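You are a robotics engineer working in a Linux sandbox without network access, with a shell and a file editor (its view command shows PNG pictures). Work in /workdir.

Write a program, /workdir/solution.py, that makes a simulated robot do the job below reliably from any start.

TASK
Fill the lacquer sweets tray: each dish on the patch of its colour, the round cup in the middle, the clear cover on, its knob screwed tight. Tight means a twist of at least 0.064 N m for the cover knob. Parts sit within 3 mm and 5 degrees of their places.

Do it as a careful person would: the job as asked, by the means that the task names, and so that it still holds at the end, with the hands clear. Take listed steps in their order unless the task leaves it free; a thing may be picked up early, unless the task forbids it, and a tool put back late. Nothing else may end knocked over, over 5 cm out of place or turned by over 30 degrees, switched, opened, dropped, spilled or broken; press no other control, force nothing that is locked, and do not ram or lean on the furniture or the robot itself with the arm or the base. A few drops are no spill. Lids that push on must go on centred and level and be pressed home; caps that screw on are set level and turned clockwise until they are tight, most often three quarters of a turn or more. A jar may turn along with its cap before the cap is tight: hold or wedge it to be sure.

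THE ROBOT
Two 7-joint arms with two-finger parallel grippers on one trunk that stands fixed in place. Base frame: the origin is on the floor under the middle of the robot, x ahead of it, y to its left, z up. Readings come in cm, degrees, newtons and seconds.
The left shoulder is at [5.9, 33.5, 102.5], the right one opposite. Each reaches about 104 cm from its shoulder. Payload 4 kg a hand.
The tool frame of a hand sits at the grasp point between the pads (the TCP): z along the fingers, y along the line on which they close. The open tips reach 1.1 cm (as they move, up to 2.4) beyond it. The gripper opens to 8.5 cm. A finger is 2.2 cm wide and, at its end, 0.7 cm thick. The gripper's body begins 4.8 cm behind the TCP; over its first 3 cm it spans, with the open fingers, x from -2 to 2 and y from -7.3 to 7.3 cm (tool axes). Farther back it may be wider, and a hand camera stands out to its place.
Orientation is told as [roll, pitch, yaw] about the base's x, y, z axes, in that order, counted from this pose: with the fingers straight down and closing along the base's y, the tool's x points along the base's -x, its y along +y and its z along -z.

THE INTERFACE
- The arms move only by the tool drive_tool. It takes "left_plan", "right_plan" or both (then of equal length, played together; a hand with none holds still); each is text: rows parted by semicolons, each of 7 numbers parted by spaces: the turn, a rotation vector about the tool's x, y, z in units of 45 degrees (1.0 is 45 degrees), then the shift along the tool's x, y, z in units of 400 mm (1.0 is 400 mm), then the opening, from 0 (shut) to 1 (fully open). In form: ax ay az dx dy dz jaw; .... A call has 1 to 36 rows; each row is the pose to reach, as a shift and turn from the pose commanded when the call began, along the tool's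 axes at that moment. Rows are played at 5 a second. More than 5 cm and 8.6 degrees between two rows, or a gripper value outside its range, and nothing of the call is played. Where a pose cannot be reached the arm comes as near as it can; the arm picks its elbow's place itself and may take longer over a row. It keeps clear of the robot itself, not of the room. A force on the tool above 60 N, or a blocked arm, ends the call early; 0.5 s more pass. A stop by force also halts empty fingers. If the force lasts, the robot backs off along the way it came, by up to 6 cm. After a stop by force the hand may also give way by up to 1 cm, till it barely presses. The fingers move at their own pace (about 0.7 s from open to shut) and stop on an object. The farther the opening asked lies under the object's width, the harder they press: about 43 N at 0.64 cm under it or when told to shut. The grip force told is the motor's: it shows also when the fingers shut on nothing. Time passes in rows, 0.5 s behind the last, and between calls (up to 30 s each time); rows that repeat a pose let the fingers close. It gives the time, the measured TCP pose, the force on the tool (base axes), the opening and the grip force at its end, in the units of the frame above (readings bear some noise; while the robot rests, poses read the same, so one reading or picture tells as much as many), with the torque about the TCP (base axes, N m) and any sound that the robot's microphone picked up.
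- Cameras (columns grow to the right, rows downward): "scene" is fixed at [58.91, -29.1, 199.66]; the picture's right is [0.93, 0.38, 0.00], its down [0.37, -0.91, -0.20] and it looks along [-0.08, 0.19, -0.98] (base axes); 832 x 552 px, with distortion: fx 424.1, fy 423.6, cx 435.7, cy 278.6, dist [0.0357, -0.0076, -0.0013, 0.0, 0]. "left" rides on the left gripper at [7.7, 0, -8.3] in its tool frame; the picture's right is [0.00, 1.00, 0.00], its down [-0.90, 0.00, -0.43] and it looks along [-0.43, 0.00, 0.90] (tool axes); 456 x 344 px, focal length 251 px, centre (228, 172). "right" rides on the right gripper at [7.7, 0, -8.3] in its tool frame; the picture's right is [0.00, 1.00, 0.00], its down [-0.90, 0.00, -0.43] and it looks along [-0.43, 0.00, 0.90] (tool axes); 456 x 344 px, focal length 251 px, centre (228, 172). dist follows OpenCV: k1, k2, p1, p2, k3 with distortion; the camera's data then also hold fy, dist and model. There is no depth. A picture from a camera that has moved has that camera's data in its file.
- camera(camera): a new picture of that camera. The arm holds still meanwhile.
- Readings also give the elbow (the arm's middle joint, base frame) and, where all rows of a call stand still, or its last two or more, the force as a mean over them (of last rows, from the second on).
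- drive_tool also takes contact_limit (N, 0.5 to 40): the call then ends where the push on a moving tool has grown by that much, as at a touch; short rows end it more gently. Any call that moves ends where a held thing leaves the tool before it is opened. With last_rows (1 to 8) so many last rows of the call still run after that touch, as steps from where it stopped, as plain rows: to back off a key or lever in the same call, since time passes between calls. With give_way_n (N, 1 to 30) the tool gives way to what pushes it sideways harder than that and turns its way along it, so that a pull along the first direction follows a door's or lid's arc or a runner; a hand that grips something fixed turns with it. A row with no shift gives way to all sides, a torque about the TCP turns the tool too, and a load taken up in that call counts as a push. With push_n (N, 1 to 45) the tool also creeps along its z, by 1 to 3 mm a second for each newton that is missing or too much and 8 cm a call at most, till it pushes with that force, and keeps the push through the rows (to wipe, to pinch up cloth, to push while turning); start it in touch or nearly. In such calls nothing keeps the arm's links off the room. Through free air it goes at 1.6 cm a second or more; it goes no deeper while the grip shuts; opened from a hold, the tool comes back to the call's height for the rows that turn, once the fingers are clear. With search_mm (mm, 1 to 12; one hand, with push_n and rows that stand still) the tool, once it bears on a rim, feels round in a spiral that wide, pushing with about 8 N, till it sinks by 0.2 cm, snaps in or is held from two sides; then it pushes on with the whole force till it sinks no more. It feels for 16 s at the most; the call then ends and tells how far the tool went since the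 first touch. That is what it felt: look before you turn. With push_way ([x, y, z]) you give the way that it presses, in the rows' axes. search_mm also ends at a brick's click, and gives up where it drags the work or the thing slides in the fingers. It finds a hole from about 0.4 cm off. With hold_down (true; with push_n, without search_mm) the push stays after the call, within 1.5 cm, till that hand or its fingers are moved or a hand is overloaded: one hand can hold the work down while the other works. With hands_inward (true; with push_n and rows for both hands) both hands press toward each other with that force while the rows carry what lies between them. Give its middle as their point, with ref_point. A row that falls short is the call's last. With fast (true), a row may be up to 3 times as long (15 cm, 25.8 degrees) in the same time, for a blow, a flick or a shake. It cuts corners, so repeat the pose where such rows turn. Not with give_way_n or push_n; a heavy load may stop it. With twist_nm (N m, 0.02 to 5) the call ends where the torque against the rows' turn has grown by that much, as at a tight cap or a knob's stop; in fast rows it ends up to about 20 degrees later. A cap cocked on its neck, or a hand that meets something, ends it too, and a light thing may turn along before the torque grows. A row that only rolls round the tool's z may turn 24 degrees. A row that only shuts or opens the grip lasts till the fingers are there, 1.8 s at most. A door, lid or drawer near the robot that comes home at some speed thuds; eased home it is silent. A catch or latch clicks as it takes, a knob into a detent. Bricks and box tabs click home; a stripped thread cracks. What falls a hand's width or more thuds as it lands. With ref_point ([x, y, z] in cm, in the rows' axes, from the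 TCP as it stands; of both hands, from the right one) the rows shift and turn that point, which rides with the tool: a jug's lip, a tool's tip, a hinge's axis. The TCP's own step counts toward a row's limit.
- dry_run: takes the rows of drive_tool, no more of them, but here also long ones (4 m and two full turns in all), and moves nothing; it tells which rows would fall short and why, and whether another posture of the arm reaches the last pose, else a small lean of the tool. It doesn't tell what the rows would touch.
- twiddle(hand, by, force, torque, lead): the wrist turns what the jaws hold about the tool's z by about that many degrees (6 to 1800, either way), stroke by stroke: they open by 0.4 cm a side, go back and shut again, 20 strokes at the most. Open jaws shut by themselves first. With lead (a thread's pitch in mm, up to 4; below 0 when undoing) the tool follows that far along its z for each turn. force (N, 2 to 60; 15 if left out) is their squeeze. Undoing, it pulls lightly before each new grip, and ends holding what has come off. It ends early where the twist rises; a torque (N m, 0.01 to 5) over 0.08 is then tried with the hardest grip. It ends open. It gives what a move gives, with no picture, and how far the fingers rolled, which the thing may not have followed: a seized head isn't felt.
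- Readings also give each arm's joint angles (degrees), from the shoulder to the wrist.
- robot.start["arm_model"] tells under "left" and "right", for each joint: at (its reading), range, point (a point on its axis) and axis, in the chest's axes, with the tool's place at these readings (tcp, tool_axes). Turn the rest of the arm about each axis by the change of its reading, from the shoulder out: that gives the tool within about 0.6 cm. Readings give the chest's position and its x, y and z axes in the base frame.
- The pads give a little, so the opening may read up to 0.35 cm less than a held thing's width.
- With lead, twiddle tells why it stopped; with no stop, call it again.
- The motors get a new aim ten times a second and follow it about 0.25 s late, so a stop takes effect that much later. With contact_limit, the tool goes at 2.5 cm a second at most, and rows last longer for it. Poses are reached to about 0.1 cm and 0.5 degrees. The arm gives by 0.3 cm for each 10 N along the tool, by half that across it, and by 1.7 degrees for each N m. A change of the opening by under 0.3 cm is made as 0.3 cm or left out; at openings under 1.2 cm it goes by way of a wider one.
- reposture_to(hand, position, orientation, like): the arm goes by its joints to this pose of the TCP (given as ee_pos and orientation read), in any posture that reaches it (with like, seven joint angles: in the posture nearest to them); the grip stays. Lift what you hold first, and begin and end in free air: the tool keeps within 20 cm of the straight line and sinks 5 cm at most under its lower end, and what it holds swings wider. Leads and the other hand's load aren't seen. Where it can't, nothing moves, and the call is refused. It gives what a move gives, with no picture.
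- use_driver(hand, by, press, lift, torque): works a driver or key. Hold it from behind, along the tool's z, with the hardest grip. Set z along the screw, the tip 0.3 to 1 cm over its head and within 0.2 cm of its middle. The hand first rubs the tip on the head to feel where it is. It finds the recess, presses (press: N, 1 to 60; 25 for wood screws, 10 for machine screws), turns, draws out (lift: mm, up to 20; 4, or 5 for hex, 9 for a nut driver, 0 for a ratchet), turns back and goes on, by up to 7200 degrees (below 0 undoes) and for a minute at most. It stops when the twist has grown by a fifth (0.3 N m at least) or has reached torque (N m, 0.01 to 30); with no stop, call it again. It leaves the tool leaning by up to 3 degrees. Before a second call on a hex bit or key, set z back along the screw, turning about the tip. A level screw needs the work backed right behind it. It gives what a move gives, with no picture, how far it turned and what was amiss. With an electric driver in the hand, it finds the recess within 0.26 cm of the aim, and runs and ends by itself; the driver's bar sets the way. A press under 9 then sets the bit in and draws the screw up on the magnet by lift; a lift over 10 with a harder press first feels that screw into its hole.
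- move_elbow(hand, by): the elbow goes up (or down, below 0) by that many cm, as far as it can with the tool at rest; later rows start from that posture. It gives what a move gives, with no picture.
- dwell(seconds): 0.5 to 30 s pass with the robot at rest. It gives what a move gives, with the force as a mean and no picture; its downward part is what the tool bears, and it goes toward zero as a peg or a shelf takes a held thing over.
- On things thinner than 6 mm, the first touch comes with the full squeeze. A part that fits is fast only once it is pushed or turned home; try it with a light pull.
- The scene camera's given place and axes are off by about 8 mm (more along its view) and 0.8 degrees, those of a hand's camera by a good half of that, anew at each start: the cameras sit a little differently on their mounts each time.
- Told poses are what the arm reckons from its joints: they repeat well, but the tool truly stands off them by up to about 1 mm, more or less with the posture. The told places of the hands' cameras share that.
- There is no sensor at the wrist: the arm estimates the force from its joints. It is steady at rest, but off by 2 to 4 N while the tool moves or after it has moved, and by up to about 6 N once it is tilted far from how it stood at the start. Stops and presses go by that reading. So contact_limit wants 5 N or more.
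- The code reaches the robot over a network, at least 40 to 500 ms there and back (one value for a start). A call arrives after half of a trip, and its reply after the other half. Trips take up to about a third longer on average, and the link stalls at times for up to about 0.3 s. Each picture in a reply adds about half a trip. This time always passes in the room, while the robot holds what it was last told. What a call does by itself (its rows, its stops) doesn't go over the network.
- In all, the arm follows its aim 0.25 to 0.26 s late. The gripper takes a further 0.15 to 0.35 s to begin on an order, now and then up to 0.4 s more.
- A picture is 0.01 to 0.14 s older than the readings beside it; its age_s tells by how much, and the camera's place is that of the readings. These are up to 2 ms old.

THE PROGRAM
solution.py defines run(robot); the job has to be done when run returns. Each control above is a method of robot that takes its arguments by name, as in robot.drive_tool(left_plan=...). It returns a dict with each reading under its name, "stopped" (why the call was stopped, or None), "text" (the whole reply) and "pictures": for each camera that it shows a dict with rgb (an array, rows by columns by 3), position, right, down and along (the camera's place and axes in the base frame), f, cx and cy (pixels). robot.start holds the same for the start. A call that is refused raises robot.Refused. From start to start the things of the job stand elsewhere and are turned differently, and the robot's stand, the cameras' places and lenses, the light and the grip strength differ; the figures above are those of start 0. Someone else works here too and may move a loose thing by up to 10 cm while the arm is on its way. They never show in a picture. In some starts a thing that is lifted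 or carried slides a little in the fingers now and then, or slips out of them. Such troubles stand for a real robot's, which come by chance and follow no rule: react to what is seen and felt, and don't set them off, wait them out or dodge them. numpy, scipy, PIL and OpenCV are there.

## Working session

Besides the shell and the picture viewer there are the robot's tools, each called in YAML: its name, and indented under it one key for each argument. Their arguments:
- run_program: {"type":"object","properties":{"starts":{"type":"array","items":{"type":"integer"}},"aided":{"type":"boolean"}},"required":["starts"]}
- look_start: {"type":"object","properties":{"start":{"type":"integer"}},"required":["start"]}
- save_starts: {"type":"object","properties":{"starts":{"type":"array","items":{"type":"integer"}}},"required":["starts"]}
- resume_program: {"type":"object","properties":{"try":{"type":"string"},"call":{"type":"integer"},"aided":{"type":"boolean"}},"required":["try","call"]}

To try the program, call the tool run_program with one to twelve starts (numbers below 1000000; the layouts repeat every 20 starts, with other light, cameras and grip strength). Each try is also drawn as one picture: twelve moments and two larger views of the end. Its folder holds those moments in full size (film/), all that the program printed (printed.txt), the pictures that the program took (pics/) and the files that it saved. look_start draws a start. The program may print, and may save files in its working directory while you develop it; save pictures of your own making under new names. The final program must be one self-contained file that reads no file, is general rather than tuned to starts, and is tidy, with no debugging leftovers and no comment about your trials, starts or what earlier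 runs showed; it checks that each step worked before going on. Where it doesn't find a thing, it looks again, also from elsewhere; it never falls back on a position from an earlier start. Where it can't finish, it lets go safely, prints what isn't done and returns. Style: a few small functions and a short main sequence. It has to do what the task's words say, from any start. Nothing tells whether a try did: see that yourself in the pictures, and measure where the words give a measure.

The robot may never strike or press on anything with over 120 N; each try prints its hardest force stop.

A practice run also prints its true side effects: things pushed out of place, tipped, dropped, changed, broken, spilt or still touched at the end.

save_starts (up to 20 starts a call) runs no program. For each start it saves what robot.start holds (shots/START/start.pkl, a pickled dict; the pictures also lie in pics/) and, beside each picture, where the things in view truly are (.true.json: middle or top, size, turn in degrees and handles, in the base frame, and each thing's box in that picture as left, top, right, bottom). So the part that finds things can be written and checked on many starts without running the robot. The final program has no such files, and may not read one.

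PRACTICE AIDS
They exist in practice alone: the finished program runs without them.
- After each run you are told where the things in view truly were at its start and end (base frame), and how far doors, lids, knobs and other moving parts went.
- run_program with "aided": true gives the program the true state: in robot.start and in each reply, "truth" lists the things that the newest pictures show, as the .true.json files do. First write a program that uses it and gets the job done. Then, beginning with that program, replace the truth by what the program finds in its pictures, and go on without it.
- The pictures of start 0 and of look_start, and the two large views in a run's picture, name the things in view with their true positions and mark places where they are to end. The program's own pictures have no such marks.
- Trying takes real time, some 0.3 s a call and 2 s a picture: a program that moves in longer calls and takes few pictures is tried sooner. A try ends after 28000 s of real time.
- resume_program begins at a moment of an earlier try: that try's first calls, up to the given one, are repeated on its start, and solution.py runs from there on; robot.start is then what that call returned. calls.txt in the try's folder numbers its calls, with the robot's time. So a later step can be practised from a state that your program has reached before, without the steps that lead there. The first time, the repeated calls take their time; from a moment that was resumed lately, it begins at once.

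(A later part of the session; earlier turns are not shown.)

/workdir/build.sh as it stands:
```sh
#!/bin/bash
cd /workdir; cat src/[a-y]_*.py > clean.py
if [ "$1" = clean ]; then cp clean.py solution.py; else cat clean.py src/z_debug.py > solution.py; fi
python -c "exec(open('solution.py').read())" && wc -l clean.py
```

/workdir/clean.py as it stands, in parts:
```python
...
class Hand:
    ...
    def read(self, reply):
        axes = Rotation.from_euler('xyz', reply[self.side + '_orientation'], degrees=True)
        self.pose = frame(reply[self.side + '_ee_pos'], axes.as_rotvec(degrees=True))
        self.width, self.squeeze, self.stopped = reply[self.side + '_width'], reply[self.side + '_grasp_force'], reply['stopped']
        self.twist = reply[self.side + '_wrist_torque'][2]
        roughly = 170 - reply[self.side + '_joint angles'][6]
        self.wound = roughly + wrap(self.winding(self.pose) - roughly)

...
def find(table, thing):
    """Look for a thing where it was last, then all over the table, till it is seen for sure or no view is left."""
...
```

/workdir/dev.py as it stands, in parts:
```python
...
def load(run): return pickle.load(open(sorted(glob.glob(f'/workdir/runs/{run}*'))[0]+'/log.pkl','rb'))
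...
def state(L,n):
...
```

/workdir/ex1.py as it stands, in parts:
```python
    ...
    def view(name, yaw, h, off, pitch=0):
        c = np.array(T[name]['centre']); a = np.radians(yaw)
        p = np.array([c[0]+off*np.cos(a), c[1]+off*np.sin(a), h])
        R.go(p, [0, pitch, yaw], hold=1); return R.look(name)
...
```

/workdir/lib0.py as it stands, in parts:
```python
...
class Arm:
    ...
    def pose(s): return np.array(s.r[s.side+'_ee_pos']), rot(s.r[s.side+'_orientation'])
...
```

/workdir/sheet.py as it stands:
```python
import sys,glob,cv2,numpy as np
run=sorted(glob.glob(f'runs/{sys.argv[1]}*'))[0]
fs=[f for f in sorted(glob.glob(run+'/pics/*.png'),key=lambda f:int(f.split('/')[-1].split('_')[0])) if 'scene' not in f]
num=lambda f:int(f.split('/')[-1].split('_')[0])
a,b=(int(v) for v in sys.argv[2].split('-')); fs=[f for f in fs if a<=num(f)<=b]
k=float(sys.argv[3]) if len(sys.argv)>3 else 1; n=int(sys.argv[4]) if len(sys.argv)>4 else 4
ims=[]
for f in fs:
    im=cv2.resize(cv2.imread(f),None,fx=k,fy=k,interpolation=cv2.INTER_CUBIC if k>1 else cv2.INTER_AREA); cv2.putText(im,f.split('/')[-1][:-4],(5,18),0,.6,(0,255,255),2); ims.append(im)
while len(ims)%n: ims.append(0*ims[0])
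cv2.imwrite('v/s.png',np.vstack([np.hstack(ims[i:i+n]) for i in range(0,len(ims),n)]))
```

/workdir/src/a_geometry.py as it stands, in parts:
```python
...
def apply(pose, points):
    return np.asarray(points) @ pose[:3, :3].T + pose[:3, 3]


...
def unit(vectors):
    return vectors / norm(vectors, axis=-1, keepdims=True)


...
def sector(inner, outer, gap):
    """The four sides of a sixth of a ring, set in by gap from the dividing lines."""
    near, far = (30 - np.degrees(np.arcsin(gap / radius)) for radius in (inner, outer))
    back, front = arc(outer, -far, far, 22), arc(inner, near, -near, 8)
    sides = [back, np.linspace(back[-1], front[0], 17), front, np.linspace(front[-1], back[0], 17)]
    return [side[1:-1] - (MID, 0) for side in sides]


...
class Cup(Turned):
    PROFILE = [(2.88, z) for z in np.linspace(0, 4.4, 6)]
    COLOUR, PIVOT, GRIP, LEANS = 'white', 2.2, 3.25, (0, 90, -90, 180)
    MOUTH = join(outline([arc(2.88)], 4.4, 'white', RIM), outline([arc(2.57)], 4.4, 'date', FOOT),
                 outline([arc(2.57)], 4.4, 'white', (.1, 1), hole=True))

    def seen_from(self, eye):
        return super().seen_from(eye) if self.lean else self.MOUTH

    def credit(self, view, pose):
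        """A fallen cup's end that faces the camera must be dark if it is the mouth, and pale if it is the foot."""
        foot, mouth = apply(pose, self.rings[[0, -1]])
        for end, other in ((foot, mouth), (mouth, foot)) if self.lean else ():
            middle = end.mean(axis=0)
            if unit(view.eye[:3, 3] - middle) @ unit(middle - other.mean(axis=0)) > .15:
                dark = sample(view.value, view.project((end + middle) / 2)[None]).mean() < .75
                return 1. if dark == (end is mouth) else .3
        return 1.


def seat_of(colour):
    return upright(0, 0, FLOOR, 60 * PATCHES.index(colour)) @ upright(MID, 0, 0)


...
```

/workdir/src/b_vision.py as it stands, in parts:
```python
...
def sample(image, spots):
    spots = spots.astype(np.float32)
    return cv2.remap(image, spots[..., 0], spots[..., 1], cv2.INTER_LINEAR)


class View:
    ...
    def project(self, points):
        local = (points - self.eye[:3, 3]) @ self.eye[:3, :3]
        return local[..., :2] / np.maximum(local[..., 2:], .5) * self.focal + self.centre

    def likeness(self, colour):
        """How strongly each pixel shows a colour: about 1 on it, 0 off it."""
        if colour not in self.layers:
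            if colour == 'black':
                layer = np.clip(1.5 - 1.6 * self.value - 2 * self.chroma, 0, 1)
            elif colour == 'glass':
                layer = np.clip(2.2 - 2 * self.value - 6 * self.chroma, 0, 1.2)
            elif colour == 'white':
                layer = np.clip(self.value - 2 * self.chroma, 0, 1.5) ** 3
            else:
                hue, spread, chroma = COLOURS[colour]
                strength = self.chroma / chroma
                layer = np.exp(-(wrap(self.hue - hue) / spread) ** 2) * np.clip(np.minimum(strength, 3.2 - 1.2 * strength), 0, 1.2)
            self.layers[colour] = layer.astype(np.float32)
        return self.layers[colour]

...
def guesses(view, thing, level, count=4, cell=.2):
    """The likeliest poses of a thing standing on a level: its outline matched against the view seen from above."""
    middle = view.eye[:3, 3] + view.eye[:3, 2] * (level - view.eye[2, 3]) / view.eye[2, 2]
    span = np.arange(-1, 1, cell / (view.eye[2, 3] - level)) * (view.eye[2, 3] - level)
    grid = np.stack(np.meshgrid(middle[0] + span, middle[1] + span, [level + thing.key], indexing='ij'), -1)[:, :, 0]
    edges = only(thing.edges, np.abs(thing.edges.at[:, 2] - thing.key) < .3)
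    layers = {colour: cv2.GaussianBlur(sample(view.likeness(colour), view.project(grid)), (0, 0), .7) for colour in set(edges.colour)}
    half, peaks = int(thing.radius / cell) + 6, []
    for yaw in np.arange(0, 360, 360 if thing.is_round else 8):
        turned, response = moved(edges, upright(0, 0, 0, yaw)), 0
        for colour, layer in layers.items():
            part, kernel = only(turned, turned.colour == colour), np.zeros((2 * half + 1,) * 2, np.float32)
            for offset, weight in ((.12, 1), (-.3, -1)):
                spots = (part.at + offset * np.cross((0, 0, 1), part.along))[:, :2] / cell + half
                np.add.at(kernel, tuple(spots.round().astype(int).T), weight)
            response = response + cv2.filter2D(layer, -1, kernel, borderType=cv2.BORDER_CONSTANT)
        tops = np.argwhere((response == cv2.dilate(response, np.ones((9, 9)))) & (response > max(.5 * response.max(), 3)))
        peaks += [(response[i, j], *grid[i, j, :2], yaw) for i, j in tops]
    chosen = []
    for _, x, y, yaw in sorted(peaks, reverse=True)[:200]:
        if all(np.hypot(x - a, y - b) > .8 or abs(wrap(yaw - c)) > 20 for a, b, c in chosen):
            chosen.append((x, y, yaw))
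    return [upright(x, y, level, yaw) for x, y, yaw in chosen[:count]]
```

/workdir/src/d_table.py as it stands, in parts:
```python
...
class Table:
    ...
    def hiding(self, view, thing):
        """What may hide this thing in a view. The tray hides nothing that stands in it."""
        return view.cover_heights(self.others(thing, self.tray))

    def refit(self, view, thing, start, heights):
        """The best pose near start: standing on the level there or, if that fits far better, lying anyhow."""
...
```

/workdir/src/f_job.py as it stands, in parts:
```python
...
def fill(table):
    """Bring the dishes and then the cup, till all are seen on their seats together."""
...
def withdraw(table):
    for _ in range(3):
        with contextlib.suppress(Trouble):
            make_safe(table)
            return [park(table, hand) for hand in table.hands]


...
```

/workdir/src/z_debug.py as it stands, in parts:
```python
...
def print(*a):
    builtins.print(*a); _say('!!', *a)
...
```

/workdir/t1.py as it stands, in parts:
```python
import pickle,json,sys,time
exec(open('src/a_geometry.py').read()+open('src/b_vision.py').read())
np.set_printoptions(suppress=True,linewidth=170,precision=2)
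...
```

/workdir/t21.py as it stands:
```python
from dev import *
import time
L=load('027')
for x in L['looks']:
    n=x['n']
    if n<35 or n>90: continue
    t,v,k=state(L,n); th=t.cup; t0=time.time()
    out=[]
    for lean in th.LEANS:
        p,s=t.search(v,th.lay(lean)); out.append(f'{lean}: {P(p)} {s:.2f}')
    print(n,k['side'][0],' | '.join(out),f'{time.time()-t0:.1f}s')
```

View /workdir/v/s.png

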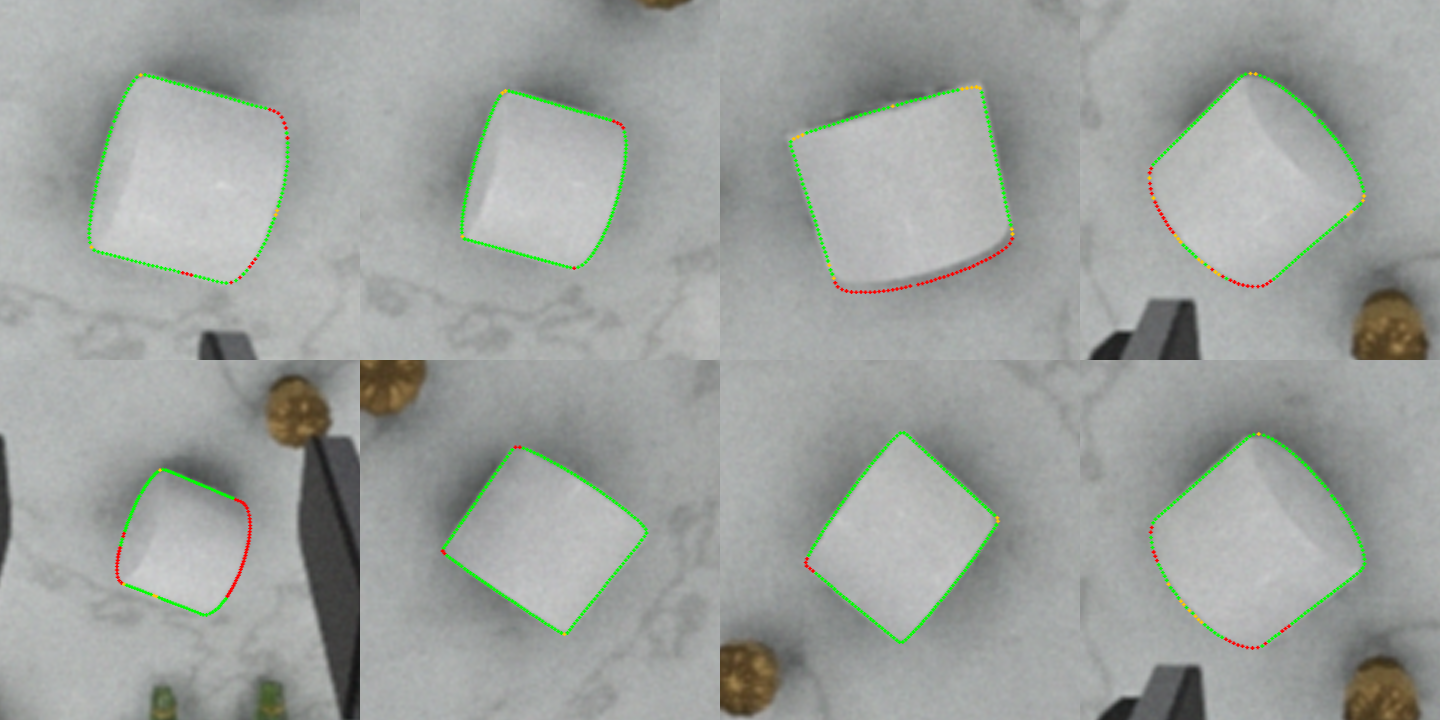

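```bash
cd /workdir && python - <<'EOF'
p='src/b_vision.py'; s=open(p).read()
s=s.replace("""            elif colour == 'white':
                layer = np.clip(self.value - 2 * self.chroma, 0, 1.5) ** 3
""","""            elif colour == 'white':
                layer = np.clip(self.value - 2 * self.chroma, 0, 1.5) ** 3
            elif colour == 'china':
                layer = np.clip(self.value / cv2.medianBlur(np.uint8(np.clip(self.value, .9, 1.5) * 160), 121) * 160 - self.chroma, 0, 1.2) ** 8
""")
open(p,'w').write(s)
p='src/a_geometry.py'; s=open(p).read()
s=s.replace("'white', 2.2, 3.25","'china', 2.2, 3.25")
open(p,'w').write(s)
EOF
./build.sh; python t21.py
```

```text
1093 clean.py
35 r 0: (60.50,-25.47,82.00 y0.0 t0.0) 0.68 | 90: (61.65,-39.20,82.00 y-127.7 t0.0) 0.20 | -90: (60.32,-38.79,82.00 y-30.6 t0.0) 0.31 | 180: (60.60,-25.56,82.00 y0.0 t0.0) 0.16 0.7s
43 r 0: (62.01,-46.56,82.00 y0.0 t0.0) 0.08 | 90: (68.57,-45.67,82.00 y-113.3 t0.0) 0.16 | -90: (68.55,-45.57,82.00 y59.6 t0.0) 0.14 | 180: (67.86,-46.62,82.00 y0.0 t0.0) 0.17 1.2s
45 r 0: (61.09,-42.80,82.00 y0.0 t0.0) 0.12 | 90: (84.77,-40.98,82.00 y152.6 t0.0) 0.21 | -90: (88.86,-42.36,82.00 y-9.1 t0.0) 0.36 | 180: (62.82,-21.89,82.00 y0.0 t0.0) 0.25 1.3s
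47 r 0: (51.45,-40.40,82.00 y0.0 t0.0) 0.09 | 90: (62.58,-22.12,82.00 y150.3 t0.0) 0.62 | -90: (62.58,-22.12,82.00 y150.3 t0.0) 0.62 | 180: (62.37,-22.62,82.00 y0.0 t0.0) 0.27 1.4s
49 r 0: (52.85,-18.79,82.00 y0.0 t0.0) 0.10 | 90: (63.09,-22.01,82.00 y55.6 t0.0) 0.36 | -90: (63.09,-22.01,82.00 y55.6 t0.0) 0.36 | 180: (80.28,-11.45,82.00 y0.0 t0.0) 0.29 1.2s
54 l 0: (56.20,-0.02,82.80 y0.0 t0.0) 0.08 | 90: (60.43,-25.51,82.00 y0.0 t0.0) 0.00 | -90: (60.43,-25.51,82.00 y0.0 t0.0) 0.00 | 180: (47.50,4.29,82.00 y0.0 t0.0) 0.18 1.2s
56 l 0: (48.62,60.76,82.00 y0.0 t0.0) 0.09 | 90: (48.47,16.69,82.00 y86.9 t0.0) 0.22 | -90: (80.86,48.60,82.00 y-27.6 t0.0) 0.24 | 180: (67.69,58.11,82.00 y0.0 t0.0) 0.26 1.2s
58 l 0: (53.15,5.96,82.00 y0.0 t0.0) 0.14 | 90: (50.63,3.59,82.00 y-178.9 t0.0) 0.41 | -90: (50.64,2.97,82.00 y0.7 t0.0) 0.39 | 180: (50.97,3.36,82.00 y0.0 t0.0) 0.26 1.2s
60 l 0: (49.59,71.42,82.00 y0.0 t0.0) 0.06 | 90: (49.88,26.07,82.00 y97.1 t0.0) 0.17 | -90: (49.81,31.74,82.00 y-81.5 t0.0) 0.16 | 180: (49.88,24.87,82.00 y0.0 t0.0) 0.15 1.2s
63 l 0: (45.07,73.55,82.00 y0.0 t0.0) 0.13 | 90: (46.69,77.35,82.00 y-3.8 t0.0) 0.53 | -90: (45.78,73.00,82.00 y1.6 t0.0) 0.46 | 180: (46.61,56.75,82.00 y0.0 t0.0) 0.19 1.1s
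65 l 0: (65.21,3.76,82.80 y0.0 t0.0) 0.27 | 90: (60.43,-25.51,82.00 y0.0 t0.0) 0.00 | -90: (60.43,-25.51,82.00 y0.0 t0.0) 0.00 | 180: (45.82,16.41,82.00 y0.0 t0.0) 0.27 1.1s
68 r 0: (65.96,2.42,82.80 y0.0 t0.0) 0.35 | 90: (68.17,-30.11,82.00 y-31.0 t0.0) 0.27 | -90: (68.17,-30.11,82.00 y-31.0 t0.0) 0.27 | 180: (56.59,-10.90,82.00 y0.0 t0.0) 0.49 1.3s
70 r 0: (57.05,-45.80,82.00 y0.0 t0.0) 0.22 | 90: (79.24,-44.68,82.00 y84.0 t0.0) 0.27 | -90: (78.46,-44.54,82.00 y-97.4 t0.0) 0.29 | 180: (82.19,-49.08,82.00 y0.0 t0.0) 0.36 1.2s
72 r 0: (50.63,-1.15,82.00 y0.0 t0.0) 0.08 | 90: (50.25,-0.37,82.00 y0.4 t0.0) 0.46 | -90: (50.27,-1.53,82.00 y-179.3 t0.0) 0.43 | 180: (62.47,-22.42,82.00 y0.0 t0.0) 0.32 1.3s
74 r 0: (52.40,-49.38,82.00 y0.0 t0.0) 0.17 | 90: (49.72,-50.85,82.00 y90.5 t0.0) 0.39 | -90: (49.45,-50.71,82.00 y-0.1 t0.0) 0.40 | 180: (49.79,-50.53,82.00 y0.0 t0.0) 0.21 1.3s
77 r 0: (55.90,-49.25,82.00 y0.0 t0.0) 0.09 | 90: (45.96,-50.15,82.00 y-179.7 t0.0) 0.45 | -90: (45.95,-50.16,82.00 y0.6 t0.0) 0.46 | 180: (66.18,-52.66,82.00 y0.0 t0.0) 0.26 1.3s
79 r 0: (67.13,4.26,82.80 y0.0 t0.0) 0.11 | 90: (46.53,-6.51,82.00 y-0.7 t0.0) 0.41 | -90: (46.53,-6.51,82.00 y-0.7 t0.0) 0.41 | 180: (45.86,-6.33,82.00 y0.0 t0.0) 0.27 1.3s
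81 r 0: (60.73,-42.03,82.00 y0.0 t0.0) 0.10 | 90: (68.14,-45.73,82.00 y-179.5 t0.0) 0.19 | -90: (68.15,-45.68,82.00 y-0.3 t0.0) 0.20 | 180: (71.13,-46.76,82.00 y0.0 t0.0) 0.25 1.2s
83 r 0: (58.64,-47.48,82.00 y0.0 t0.0) 0.25 | 90: (89.19,-40.08,82.00 y170.2 t0.0) 0.41 | -90: (89.17,-40.10,82.00 y-10.2 t0.0) 0.38 | 180: (90.87,-40.56,82.00 y0.0 t0.0) 0.29 1.2s
85 r 0: (51.44,-42.07,82.00 y0.0 t0.0) 0.09 | 90: (62.54,-22.14,82.00 y149.9 t0.0) 0.64 | -90: (62.54,-22.14,82.00 y149.9 t0.0) 0.64 | 180: (62.85,-21.70,82.00 y0.0 t0.0) 0.30 1.5s
87 r 0: (62.09,-23.60,82.00 y0.0 t0.0) 0.09 | 90: (51.21,-10.50,82.00 y104.5 t0.0) 0.36 | -90: (51.21,-10.50,82.00 y104.5 t0.0) 0.36 | 180: (62.63,-21.71,82.00 y0.0 t0.0) 0.31 1.3s
```

```bash
cd /workdir && cat > t23.py <<'EOF'
from dev import *
L=load('027'); ims=[]
for n in (43,49,68,70,72,63):
    t,v,k=state(L,n)
    ims.append(cv2.cvtColor(np.clip(v.likeness('china')*60,0,255).astype(np.uint8),cv2.COLOR_GRAY2BGR))
cv2.imwrite('v/s.png',np.vstack([np.hstack(ims[i:i+3]) for i in range(0,len(ims),3)]))
EOF
rm -f v/s.png; python t23.py
```

```text
(no output)
```

View /workdir/v/s.png

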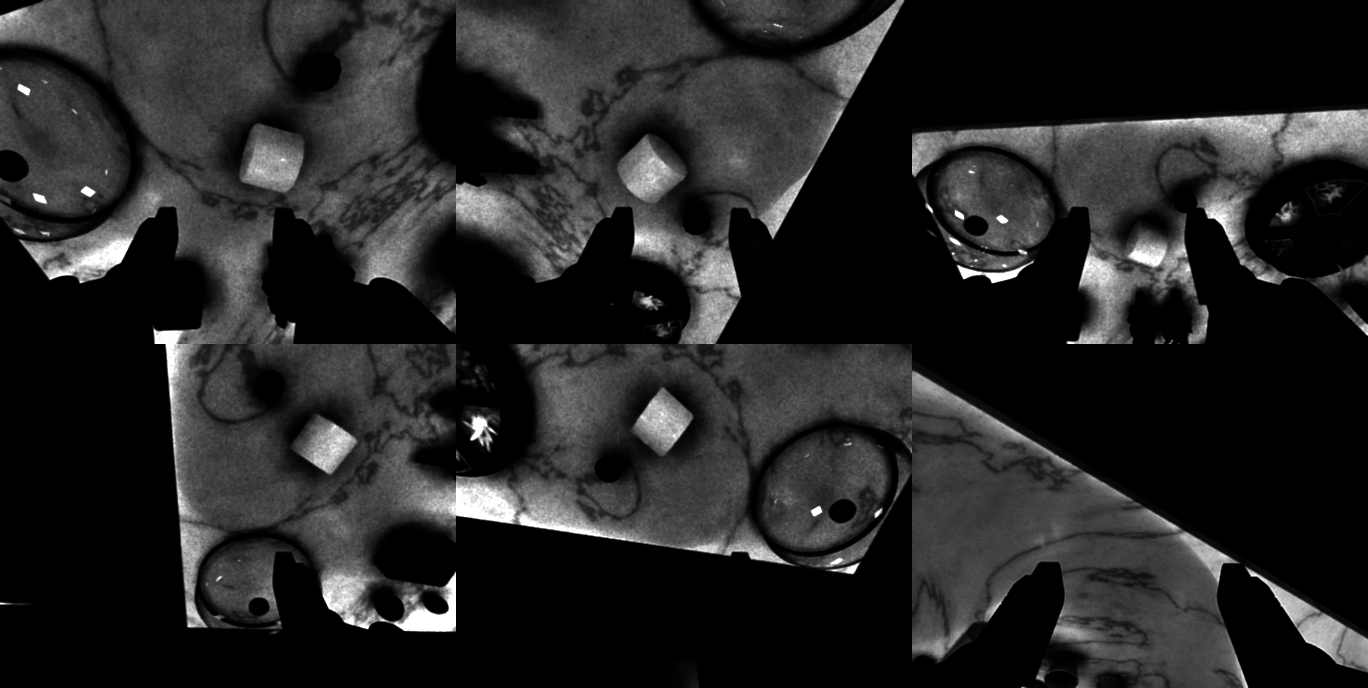

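```bash
cd /workdir && python - <<'EOF'
p='src/b_vision.py'; s=open(p).read()
old=s[s.index("            elif colour == 'white':"):s.index("            else:\n                hue, spread")]
new='''            elif colour == 'white':
                layer = np.clip(self.value - 2 * self.chroma, 0, 1.5) ** 3
            elif colour == 'china':
                layer = np.clip(self.value - self.chroma, 0, 1.2) ** 8
'''
s=s.replace(old,new)
s=s.replace("""    half, peaks = int(thing.radius / cell) + 6, []
""","""    half, peaks = int(thing.radius / cell) + 6, []
    nearness = 1 if thing.pose is None else .3 + 1 / (1 + (norm(grid[..., :2] - thing.pose[:2, 3], axis=2) / 12) ** 2)
""")
s=s.replace("response = response + cv2.filter2D(layer, -1, kernel, borderType=cv2.BORDER_CONSTANT)","response = response + nearness * cv2.filter2D(layer, -1, kernel, borderType=cv2.BORDER_CONSTANT)")
open(p,'w').write(s)
EOF
./build.sh; python t21.py
```

```text
1094 clean.py
35 r 0: (60.50,-25.47,82.00 y0.0 t0.0) 0.68 | 90: (60.26,-24.96,82.00 y1.2 t0.0) 0.17 | -90: (60.26,-24.96,82.00 y1.2 t0.0) 0.17 | 180: (60.60,-25.56,82.00 y0.0 t0.0) 0.16 0.8s
43 r 0: (62.01,-46.56,82.00 y0.0 t0.0) 0.08 | 90: (62.70,-21.96,82.35 y150.6 t3.4) 0.94 | -90: (62.68,-21.92,82.00 y149.9 t0.0) 0.99 | 180: (63.04,-21.92,82.00 y0.0 t0.0) 0.24 0.9s
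45 r 0: (62.37,-21.94,82.00 y0.0 t0.0) 0.25 | 90: (62.68,-21.94,82.00 y149.8 t0.0) 0.98 | -90: (62.68,-21.94,82.00 y149.8 t0.0) 0.98 | 180: (62.82,-21.96,82.00 y0.0 t0.0) 0.24 0.9s
47 r 0: (62.39,-22.55,82.00 y0.0 t0.0) 0.18 | 90: (62.59,-22.10,82.00 y150.3 t0.0) 0.66 | -90: (62.59,-22.10,82.00 y150.3 t0.0) 0.66 | 180: (62.36,-22.62,82.00 y0.0 t0.0) 0.27 1.5s
49 r 0: (52.85,-18.79,82.00 y0.0 t0.0) 0.10 | 90: (62.74,-21.94,82.00 y-30.1 t0.0) 0.87 | -90: (62.74,-21.94,82.00 y149.8 t0.0) 0.86 | 180: (62.99,-21.57,82.00 y0.0 t0.0) 0.28 1.5s
54 l 0: (56.20,-0.02,82.80 y0.0 t0.0) 0.08 | 90: (63.33,-4.65,82.80 y154.1 t0.0) 0.29 | -90: (63.33,-4.65,82.80 y154.1 t0.0) 0.09 | 180: (50.14,-1.88,82.00 y0.0 t0.0) 0.27 1.3s
56 l 0: (48.85,16.44,82.00 y0.0 t0.0) 0.08 | 90: (48.39,58.38,82.00 y85.6 t0.0) 0.10 | -90: (48.40,58.39,82.00 y-103.0 t0.0) 0.23 | 180: (67.69,58.10,82.00 y0.0 t0.0) 0.27 1.3s
58 l 0: (53.15,5.96,82.00 y0.0 t0.0) 0.14 | 90: (50.63,3.04,82.00 y-179.2 t0.0) 0.39 | -90: (50.64,2.97,82.00 y0.7 t0.0) 0.39 | 180: (50.98,3.78,82.00 y0.0 t0.0) 0.22 1.3s
60 l 0: (49.59,71.42,82.00 y0.0 t0.0) 0.06 | 90: (49.57,23.12,82.00 y-179.0 t0.0) 0.27 | -90: (49.58,23.19,82.00 y1.1 t0.0) 0.26 | 180: (49.78,42.12,82.00 y0.0 t0.0) 0.19 1.3s
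63 l 0: (45.07,73.55,82.00 y0.0 t0.0) 0.13 | 90: (46.69,77.35,82.00 y-3.8 t0.0) 0.53 | -90: (45.78,73.57,82.00 y4.2 t0.0) 0.28 | 180: (47.18,78.08,82.00 y0.0 t0.0) 0.10 1.3s
65 l 0: (53.24,-14.76,82.00 y0.0 t0.0) 0.09 | 90: (57.33,-18.94,82.00 y-59.1 t0.0) 0.10 | -90: (57.19,-19.06,82.00 y124.3 t0.0) 0.08 | 180: (46.81,-7.49,82.00 y0.0 t0.0) 0.16 1.3s
68 r 0: (59.87,-42.82,82.00 y0.0 t0.0) 0.09 | 90: (62.66,-21.89,82.00 y-30.4 t0.0) 0.77 | -90: (62.66,-21.89,82.00 y149.6 t0.0) 0.79 | 180: (64.00,-21.88,82.00 y0.0 t0.0) 0.35 1.5s
70 r 0: (62.13,-22.19,82.00 y0.0 t0.0) 0.19 | 90: (62.64,-21.93,82.00 y-30.4 t0.0) 0.98 | -90: (62.64,-21.93,82.00 y-30.4 t0.0) 0.98 | 180: (63.00,-22.14,82.00 y0.0 t0.0) 0.20 0.8s
72 r 0: (62.50,-22.47,82.00 y0.0 t0.0) 0.24 | 90: (62.65,-21.93,82.00 y-30.1 t0.0) 0.99 | -90: (62.65,-21.93,82.00 y-30.1 t0.0) 0.99 | 180: (63.02,-21.56,82.00 y0.0 t0.0) 0.32 0.8s
74 r 0: (49.75,-23.75,82.00 y0.0 t0.0) 0.06 | 90: (49.39,-23.53,82.00 y0.2 t0.0) 0.31 | -90: (49.40,-23.50,82.00 y-179.3 t0.0) 0.30 | 180: (49.74,-30.96,82.00 y0.0 t0.0) 0.20 1.6s
77 r 0: (67.70,-23.47,82.00 y0.0 t0.0) 0.06 | 90: (61.91,-24.65,82.00 y-0.4 t0.0) 0.25 | -90: (61.92,-24.64,82.00 y180.0 t0.0) 0.22 | 180: (56.49,-39.68,82.00 y0.0 t0.0) 0.28 1.7s
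79 r 0: (53.08,-17.14,82.00 y0.0 t0.0) 0.06 | 90: (64.37,-23.09,82.00 y-66.6 t0.0) 0.22 | -90: (64.79,-23.39,82.00 y126.9 t0.0) 0.23 | 180: (64.50,-24.46,82.00 y0.0 t0.0) 0.21 1.7s
81 r 0: (60.73,-42.03,82.00 y0.0 t0.0) 0.10 | 90: (62.68,-21.93,82.00 y-30.4 t0.0) 0.93 | -90: (62.68,-21.93,82.00 y149.6 t0.0) 0.92 | 180: (62.95,-21.95,82.00 y0.0 t0.0) 0.20 1.4s
83 r 0: (62.31,-22.00,82.00 y0.0 t0.0) 0.20 | 90: (62.66,-21.96,82.00 y-30.4 t0.0) 0.97 | -90: (62.66,-21.96,82.00 y149.7 t0.0) 0.97 | 180: (62.76,-22.11,82.00 y0.0 t0.0) 0.28 1.2s
85 r 0: (62.42,-22.49,82.00 y0.0 t0.0) 0.16 | 90: (62.54,-22.14,82.00 y149.9 t0.0) 0.64 | -90: (62.54,-22.14,82.00 y149.9 t0.0) 0.64 | 180: (62.85,-21.70,82.00 y0.0 t0.0) 0.30 1.4s
87 r 0: (62.09,-23.60,82.00 y0.0 t0.0) 0.09 | 90: (62.69,-21.92,82.00 y-30.2 t0.0) 0.95 | -90: (62.72,-22.44,82.68 y57.0 t7.5) 0.63 | 180: (62.67,-21.71,82.00 y0.0 t0.0) 0.28 1.5s
```

```bash
cd /workdir && python - <<'EOF'
p='src/a_geometry.py'; s=open(p).read()
old=s[s.index("        foot, mouth = apply(pose, self.rings[[0, -1]])"):s.index("def seat_of(")]
new='''        if not self.lean:
            return 1.
        foot, mouth = apply(pose, self.rings[[0, -1]])
        for end, other in ((foot, mouth), (mouth, foot)):
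            middle = end.mean(axis=0)
            if unit(view.eye[:3, 3] - middle) @ unit(middle - other.mean(axis=0)) > .15:
                dark = sample(view.value, view.project((end + middle) / 2)[None]).mean() < .75
                return 1. if dark == (end is mouth) else .3
        return .85


'''
s=s.replace(old,new); open(p,'w').write(s)
EOF
sed -n 183,189p runs/027_start40/calls.txt
cat > b6.py <<'EOF'
def body(table, robot):
    table.cup.touched = True
    try:
        find(table, table.cup)
        fill(table)
        print('filled')
    except Trouble as t: print('FAILED', t)
    withdraw(table)
EOF
python mkresume.py 027 43 b6.py
```

```text
183 395.3 s drive_tool
184 396.3 s drive_tool
185 397.9 s drive_tool
186 399.4 s drive_tool
187 401.0 s drive_tool
188 401.4 s camera
189 403.5 s drive_tool
1096 clean.py
```

resume_program:
  try: "027_start40"
  call: 187

```text
start 40: the program ran to its end; ended at 862 s after 264 calls; force stops 0; side effects: none; picture: runs/028_start40/film.png
truly, at the start (base frame, cm): lacquer sweets tray middle [61.5, 3.2, 83.0], turned -88.0 degrees; red sweets dish middle [67.2, 20.3, 83.5], turned -109.0 degrees; yellow sweets dish middle [55.3, 46.1, 83.5], turned 177.0 degrees; green sweets dish middle [67.9, -12.9, 83.5], turned -97.0 degrees; pink sweets dish middle [55.6, 20.3, 83.5], turned 97.0 degrees; blue sweets dish middle [68.3, 33.2, 83.5], turned -60.0 degrees; purple sweets dish middle [49.2, -13.5, 83.5], turned 92.0 degrees; round sweets cup middle [60.6, -25.5, 84.2], turned 24.0 degrees; clear tray cover middle [56.8, -44.5, 85.0], turned -140.0 degrees; cover knob middle [56.3, -16.1, 83.5], turned -126.0 degrees
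truly, at the end (base frame, cm): lacquer sweets tray middle [61.5, 3.3, 83.0], turned -88.0 degrees; red sweets dish middle [67.2, 3.5, 84.3], turned -88.0 degrees; yellow sweets dish middle [64.1, 8.4, 84.3], turned 152.0 degrees; green sweets dish middle [58.5, 8.1, 84.3], turned 32.0 degrees; pink sweets dish middle [55.8, 3.0, 84.3], turned 93.0 degrees; blue sweets dish middle [58.9, -1.8, 84.3], turned 153.0 degrees; purple sweets dish middle [64.6, -1.5, 84.3], turned -147.0 degrees; round sweets cup middle [61.6, 3.3, 85.0], turned 70.0 degrees; clear tray cover middle [56.8, -44.5, 85.0], turned -140.0 degrees; cover knob middle [56.3, -16.1, 83.5], turned -126.0 degrees
truly, parts that move: citrus press ram slides from 0 (shut) to 70 (open) mm: 0 at the start, 0 to 0 on the way, 0 at the end
Trouble: the cup does not go down on its seat
Trouble: the cup does not go down on its seat
filled
```

```bash
cd /workdir && cut -c1-170 runs/028_start40/debug.txt | grep -v "^  [0-9]* t" | head -150; rm -f v/s.png; python sheet.py 028 1-9999 0.42 8
```

```text
> find  cup
  2 LOOK right
     search cup0 (60.88,-26.34,82.00 y0.0 t0.0) 0.89
     search cup90 (60.69,-26.17,82.00 y-128.3 t0.0) 0.26
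     search cup-90 (61.78,-35.12,82.00 y19.9 t0.0) 0.23
     search cup180 (60.93,-26.36,82.00 y0.0 t0.0) 0.30
> bring  cup
> pick  right cup
  4 LOOK right
     search cup0 (60.86,-26.31,82.00 y0.0 t0.0) 0.68
     search cup90 (52.45,-29.23,82.00 y-106.1 t0.0) 0.20
     search cup-90 (52.45,-29.23,82.00 y-106.1 t0.0) 0.20
     search cup180 (60.96,-26.37,82.00 y0.0 t0.0) 0.17
> set_on  right tray 
  12 LOOK right
     hold (-0.01,-0.00,-5.17 y15.1 t0.2) -> (0.07,-0.00,-5.26 y15.1 t0.2) [0.01 0.01 0.  ]
     search tray0 (61.47,3.18,82.00 y2.4 t0.0) 0.50
> lower right 
   < lower 3.087779140930465
  15 LOOK right
     hold (0.07,-0.00,-5.26 y15.1 t0.2) -> (0.04,-0.01,-5.22 y15.1 t0.2) [-0.01 -0.01  0.  ]
     search tray0 (61.47,3.19,82.00 y2.4 t0.0) 0.48
> lower right 
   < lower 2.9553245134267456
   < set_on 2.9553245134267456
> set_on  right tray 
  20 LOOK right
     hold (0.04,-0.01,-5.22 y15.1 t0.2) -> (-0.29,0.00,-4.86 y15.1 t0.2) [ 0.   -0.07 -0.  ]
     search tray0 (61.48,3.19,82.00 y2.5 t0.0) 0.49
> lower right 
   < lower 3.401566504561913
  23 LOOK right
     hold (-0.29,0.00,-4.86 y15.1 t0.2) -> (-0.28,0.00,-4.85 y15.1 t0.3) [ 0.   -0.06 -0.  ]
     search tray0 (61.46,3.17,82.00 y2.4 t0.0) 0.52
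> lower right 
   < lower 3.3786794992006293
   < set_on 3.3786794992006293
> set_on  right tray 
  28 LOOK right
     hold (-0.28,0.00,-4.85 y15.1 t0.3) -> (-0.28,0.01,-4.86 y15.1 t0.3) [ 0.   -0.07 -0.  ]
     search tray0 (61.48,3.21,82.00 y2.4 t0.0) 0.51
> lower right 
   < lower 3.3619705506187927
  31 LOOK right
     hold (-0.28,0.01,-4.86 y15.1 t0.3) -> (-0.27,0.00,-4.85 y15.1 t0.4) [ 0.   -0.06 -0.  ]
     search tray0 (61.51,3.19,82.00 y2.4 t0.0) 0.50
> lower right 
   < lower 3.368246527409241
   < set_on 3.368246527409241
> set_on  right tray 
  36 LOOK right
     hold (-0.27,0.00,-4.85 y15.1 t0.4) -> (-0.26,0.01,-4.86 y15.1 t0.4) [ 0.   -0.07  0.  ]
     search tray0 (61.49,3.22,82.00 y2.5 t0.0) 0.52
> lower right 
   < lower 3.348229764997555
  39 LOOK right
     hold (-0.26,0.01,-4.86 y15.1 t0.4) -> (-0.27,0.01,-4.84 y15.1 t0.5) [-0.   -0.07 -0.  ]
     search tray0 (61.50,3.20,82.00 y2.4 t0.0) 0.53
> lower right 
   < lower 3.3717175044583882
   < set_on 3.3717175044583882
> set_on  right tray 
  44 LOOK right
     hold (-0.27,0.01,-4.84 y15.1 t0.5) -> (-0.24,0.00,-4.88 y15.1 t0.5) [ 0.   -0.07  0.  ]
     search tray0 (61.48,3.19,82.00 y2.4 t0.0) 0.56
> lower right 
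   < lower 3.284792399096119
  47 LOOK right
     hold (-0.24,0.00,-4.88 y15.1 t0.5) -> (-0.25,0.01,-4.85 y15.1 t0.6) [-0.   -0.07 -0.  ]
     search tray0 (61.48,3.20,82.00 y2.4 t0.0) 0.49
> lower right 
   < lower 3.3162731126199105
   < set_on 3.3162731126199105
!! Trouble: the cup does not go down on its seat
> make_safe 
> set_aside  right
  53 LOOK right
     hold (-0.25,0.01,-4.85 y15.1 t0.6) -> (-0.23,0.00,-4.88 y15.1 t0.7) [ 0.   -0.04  0.  ]
> lower right
   < lower 0.47410492578791263
> let_go right
> find  cup
  60 LOOK right
     search cup0 (50.43,15.18,82.00 y40.5 t0.0) 1.00
     search cup90 (49.56,-2.52,82.00 y159.1 t0.0) 0.28
     search cup-90 (47.22,8.62,82.00 y-90.6 t0.0) 0.22
     search cup180 (50.46,15.19,82.00 y40.5 t0.0) 0.30
> bring  cup
> pick  left cup
  64 LOOK left
     search cup0 (50.52,15.28,82.00 y40.5 t0.0) 0.92
     search cup90 (57.50,18.01,82.00 y32.5 t0.0) 0.23
     search cup-90 (60.35,19.15,82.00 y89.1 t0.0) 0.20
     search cup180 (50.55,15.27,82.00 y40.5 t0.0) 0.27
> set_on  left tray 
  72 LOOK left
     hold (0.07,0.07,-5.17 y45.2 t0.3) -> (0.09,0.05,-5.21 y45.2 t0.3) [ 0.01  0.01 -0.  ]
     search tray0 (61.55,3.29,82.00 y2.8 t0.0) 0.41
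> find  tray
  75 LOOK left
     search tray0 (61.52,3.31,82.00 y2.9 t0.0) 0.51
  77 LOOK left
     search tray0 (61.50,3.32,82.00 y2.9 t0.0) 0.56
   < set_on inf
> set_on  left tray 
  79 LOOK left
     hold (0.09,0.05,-5.21 y45.2 t0.3) -> (0.09,0.05,-5.21 y45.2 t0.3) [ 0.01  0.02 -0.  ]
     search tray0 (61.54,3.30,82.00 y2.7 t0.0) 0.49
> lower left 
   < lower 2.9931745845427287
  82 LOOK left
     hold (0.09,0.05,-5.21 y45.2 t0.3) -> (0.05,0.04,-5.16 y45.2 t0.3) [ 0.01  0.   -0.  ]
     search tray0 (61.55,3.32,82.00 y2.7 t0.0) 0.52
> lower left 
   < lower 3.030809816883334
   < set_on 3.030809816883334
> set_on  left tray 
  87 LOOK left
     hold (0.05,0.04,-5.16 y45.2 t0.3) -> (0.02,0.04,-5.13 y45.2 t0.3) [-0.01 -0.03 -0.  ]
     search tray0 (61.58,3.31,82.00 y2.8 t0.0) 0.46
> lower left 
   < lower 3.0876738982720866
  90 LOOK left
     hold (0.02,0.04,-5.13 y45.2 t0.3) -> (0.01,0.04,-5.12 y45.2 t0.3) [-0.   -0.01 -0.  ]
     search tray0 (61.56,3.33,82.00 y2.7 t0.0) 0.45
> lower left 
   < lower 3.0192136623613948
   < set_on 3.0192136623613948
> set_on  left tray 
  95 LOOK left
     hold (0.01,0.04,-5.12 y45.2 t0.3) -> (-0.01,0.05,-5.08 y45.2 t0.4) [-0.02 -0.07 -0.  ]
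     search tray0 (61.58,3.30,82.00 y2.8 t0.0) 0.47
> lower left 
   < lower 3.115693073904268
  98 LOOK left
     hold (-0.01,0.05,-5.08 y45.2 t0.4) -> (-0.01,0.05,-5.08 y45.2 t0.4) [-0.01 -0.04 -0.  ]
     search tray0 (61.57,3.32,82.00 y2.7 t0.0) 0.45
> lower left 
   < lower 3.0865842626076727
   < set_on 3.0865842626076727
> set_on  left tray 
  103 LOOK left
     hold (-0.01,0.05,-5.08 y45.2 t0.4) -> (-0.01,0.05,-5.07 y45.2 t0.5) [-0.03 -0.06 -0.  ]
     search tray0 (61.57,3.31,82.00 y2.8 t0.0) 0.49
> lower left 
   < lower 3.065154317870295
  106 LOOK left
     hold (-0.01,0.05,-5.07 y45.2 t0.5) -> (-0.03,0.05,-5.06 y45.2 t0.6) [-0.01 -0.05 -0.  ]
     search tray0 (61.57,3.32,82.00 y2.7 t0.0) 0.46
> lower left 
```

View /workdir/v/s.png

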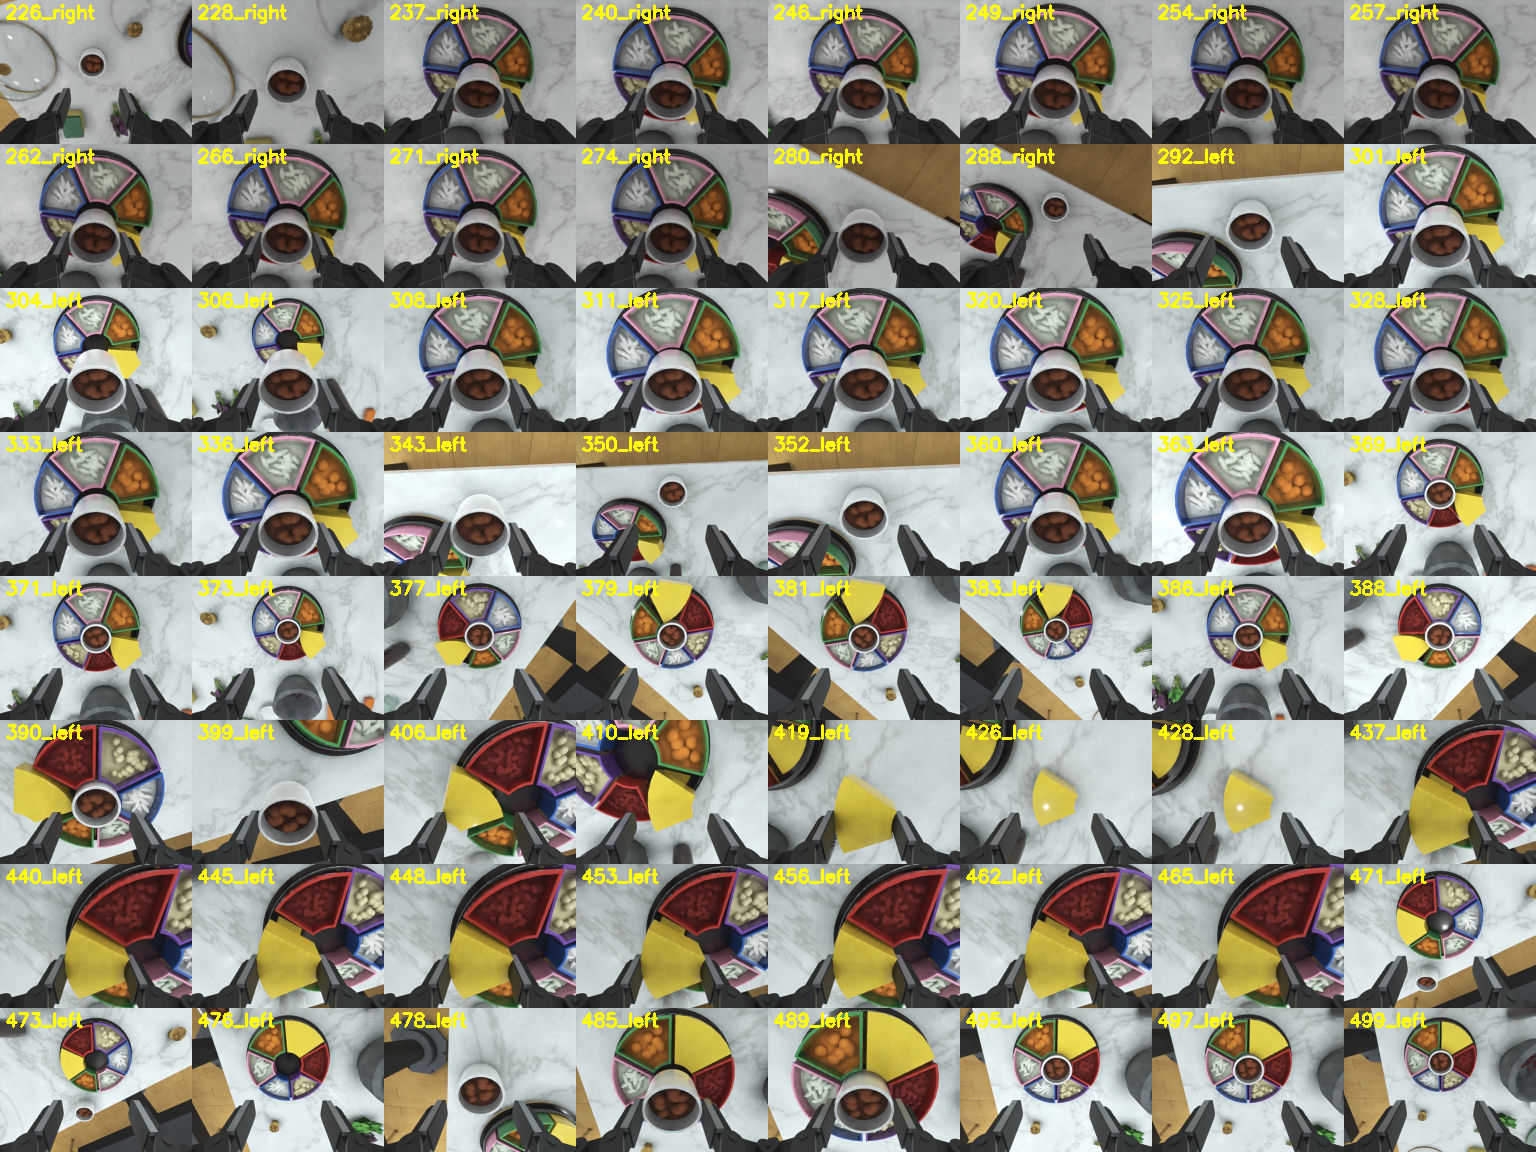

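```bash
cd /workdir && cat > t24.py <<'EOF'
from dev import *
import collections
face=np.vstack(sector(3.11,8.55,.26)); mid=face.mean(0)
def rough(v,pose,face,z):
    mid=face.mean(0)
    pts=np.array([np.c_[mid+(face-mid)*s,np.full(len(face),z)] for s in (.25,.5,.7,.85)])
    val=sample(v.value,v.project(apply(pose,pts)))
    q=np.percentile(val,(20,50,80))
    step=np.abs(np.diff(val,axis=0))
    return (q[2]-q[0])/q[1], np.mean(np.minimum(step/q[1],.25))
res=collections.defaultdict(list)
for run in sorted(glob.glob('runs/019*'))+['runs/028']:
    L=load(run[5:])
    for x in L['looks']:
        if x['n']<30 and '019' in run: continue
        t,v,k=state(L,x['n'])
        for d in t.dishes:
            if d.pose is None or norm(d.pose[:2,3]-v.tool[:2,3])>12: continue
            H=t.hiding(v,d); p,s=t.refit(v,d,d.pose,H)
            if s<.45: continue
            up='028' in run and d.name[0]=='y'
            res[d.name+' foot'*up].append((*rough(v,p,face,3.),s))
for k,r in res.items():
    r=np.array(r); print(k,len(r)); 
    for j in range(3): print('   ',np.percentile(r[:,j],(0,2,10,50,90,100)).round(3).tolist())
EOF
python t24.py
```

```text
purple dish 215
    [nan, nan, nan, nan, nan, nan]
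    [nan, nan, nan, nan, nan, nan]
    [0.609, 0.683, 0.829, 0.944, 1.0, 1.0]
green dish 205
    [0.384, 0.41, 0.512, 0.749, 1.122, nan]
    [nan, nan, nan, nan, nan, nan]
    [0.609, 0.678, 0.789, 0.963, 1.0, 1.0]
yellow dish 91
    [0.325, 0.329, 0.352, 0.441, 0.779, nan]
    [nan, nan, nan, nan, nan, nan]
    [0.587, 0.628, 0.714, 0.966, 1.0, 1.0]
pink dish 176
    [nan, nan, nan, nan, nan, nan]
    [nan, nan, nan, nan, nan, nan]
    [0.574, 0.62, 0.688, 0.959, 1.0, 1.0]
red dish 146
    [0.161, 0.178, 0.226, 0.36, 0.526, nan]
    [nan, nan, nan, nan, nan, nan]
    [0.609, 0.703, 0.785, 0.953, 1.0, 1.0]
blue dish 146
    [nan, nan, nan, nan, nan, nan]
    [nan, nan, nan, nan, nan, nan]
    [0.665, 0.769, 0.883, 0.96, 1.0, 1.0]
yellow dish foot 20
    [0.011, 0.012, 0.014, 0.075, 0.094, 0.147]
    [0.004, 0.004, 0.005, 0.02, 0.035, 0.039]
    [0.61, 0.61, 0.61, 0.635, 0.752, 0.794]/workdir/t24.py:10: RuntimeWarning: invalid value encountered in scalar divide
  return (q[2]-q[0])/q[1], np.mean(np.minimum(step/q[1],.25))
/workdir/t24.py:10: RuntimeWarning: divide by zero encountered in divide
  return (q[2]-q[0])/q[1], np.mean(np.minimum(step/q[1],.25))
/workdir/t24.py:10: RuntimeWarning: invalid value encountered in divide
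  return (q[2]-q[0])/q[1], np.mean(np.minimum(step/q[1],.25))
/workdir/t24.py:10: RuntimeWarning: divide by zero encountered in scalar divide
  return (q[2]-q[0])/q[1], np.mean(np.minimum(step/q[1],.25))
numpy/lib/_function_base_impl.py:4671: RuntimeWarning: invalid value encountered in subtract
  diff_b_a = subtract(b, a)
```

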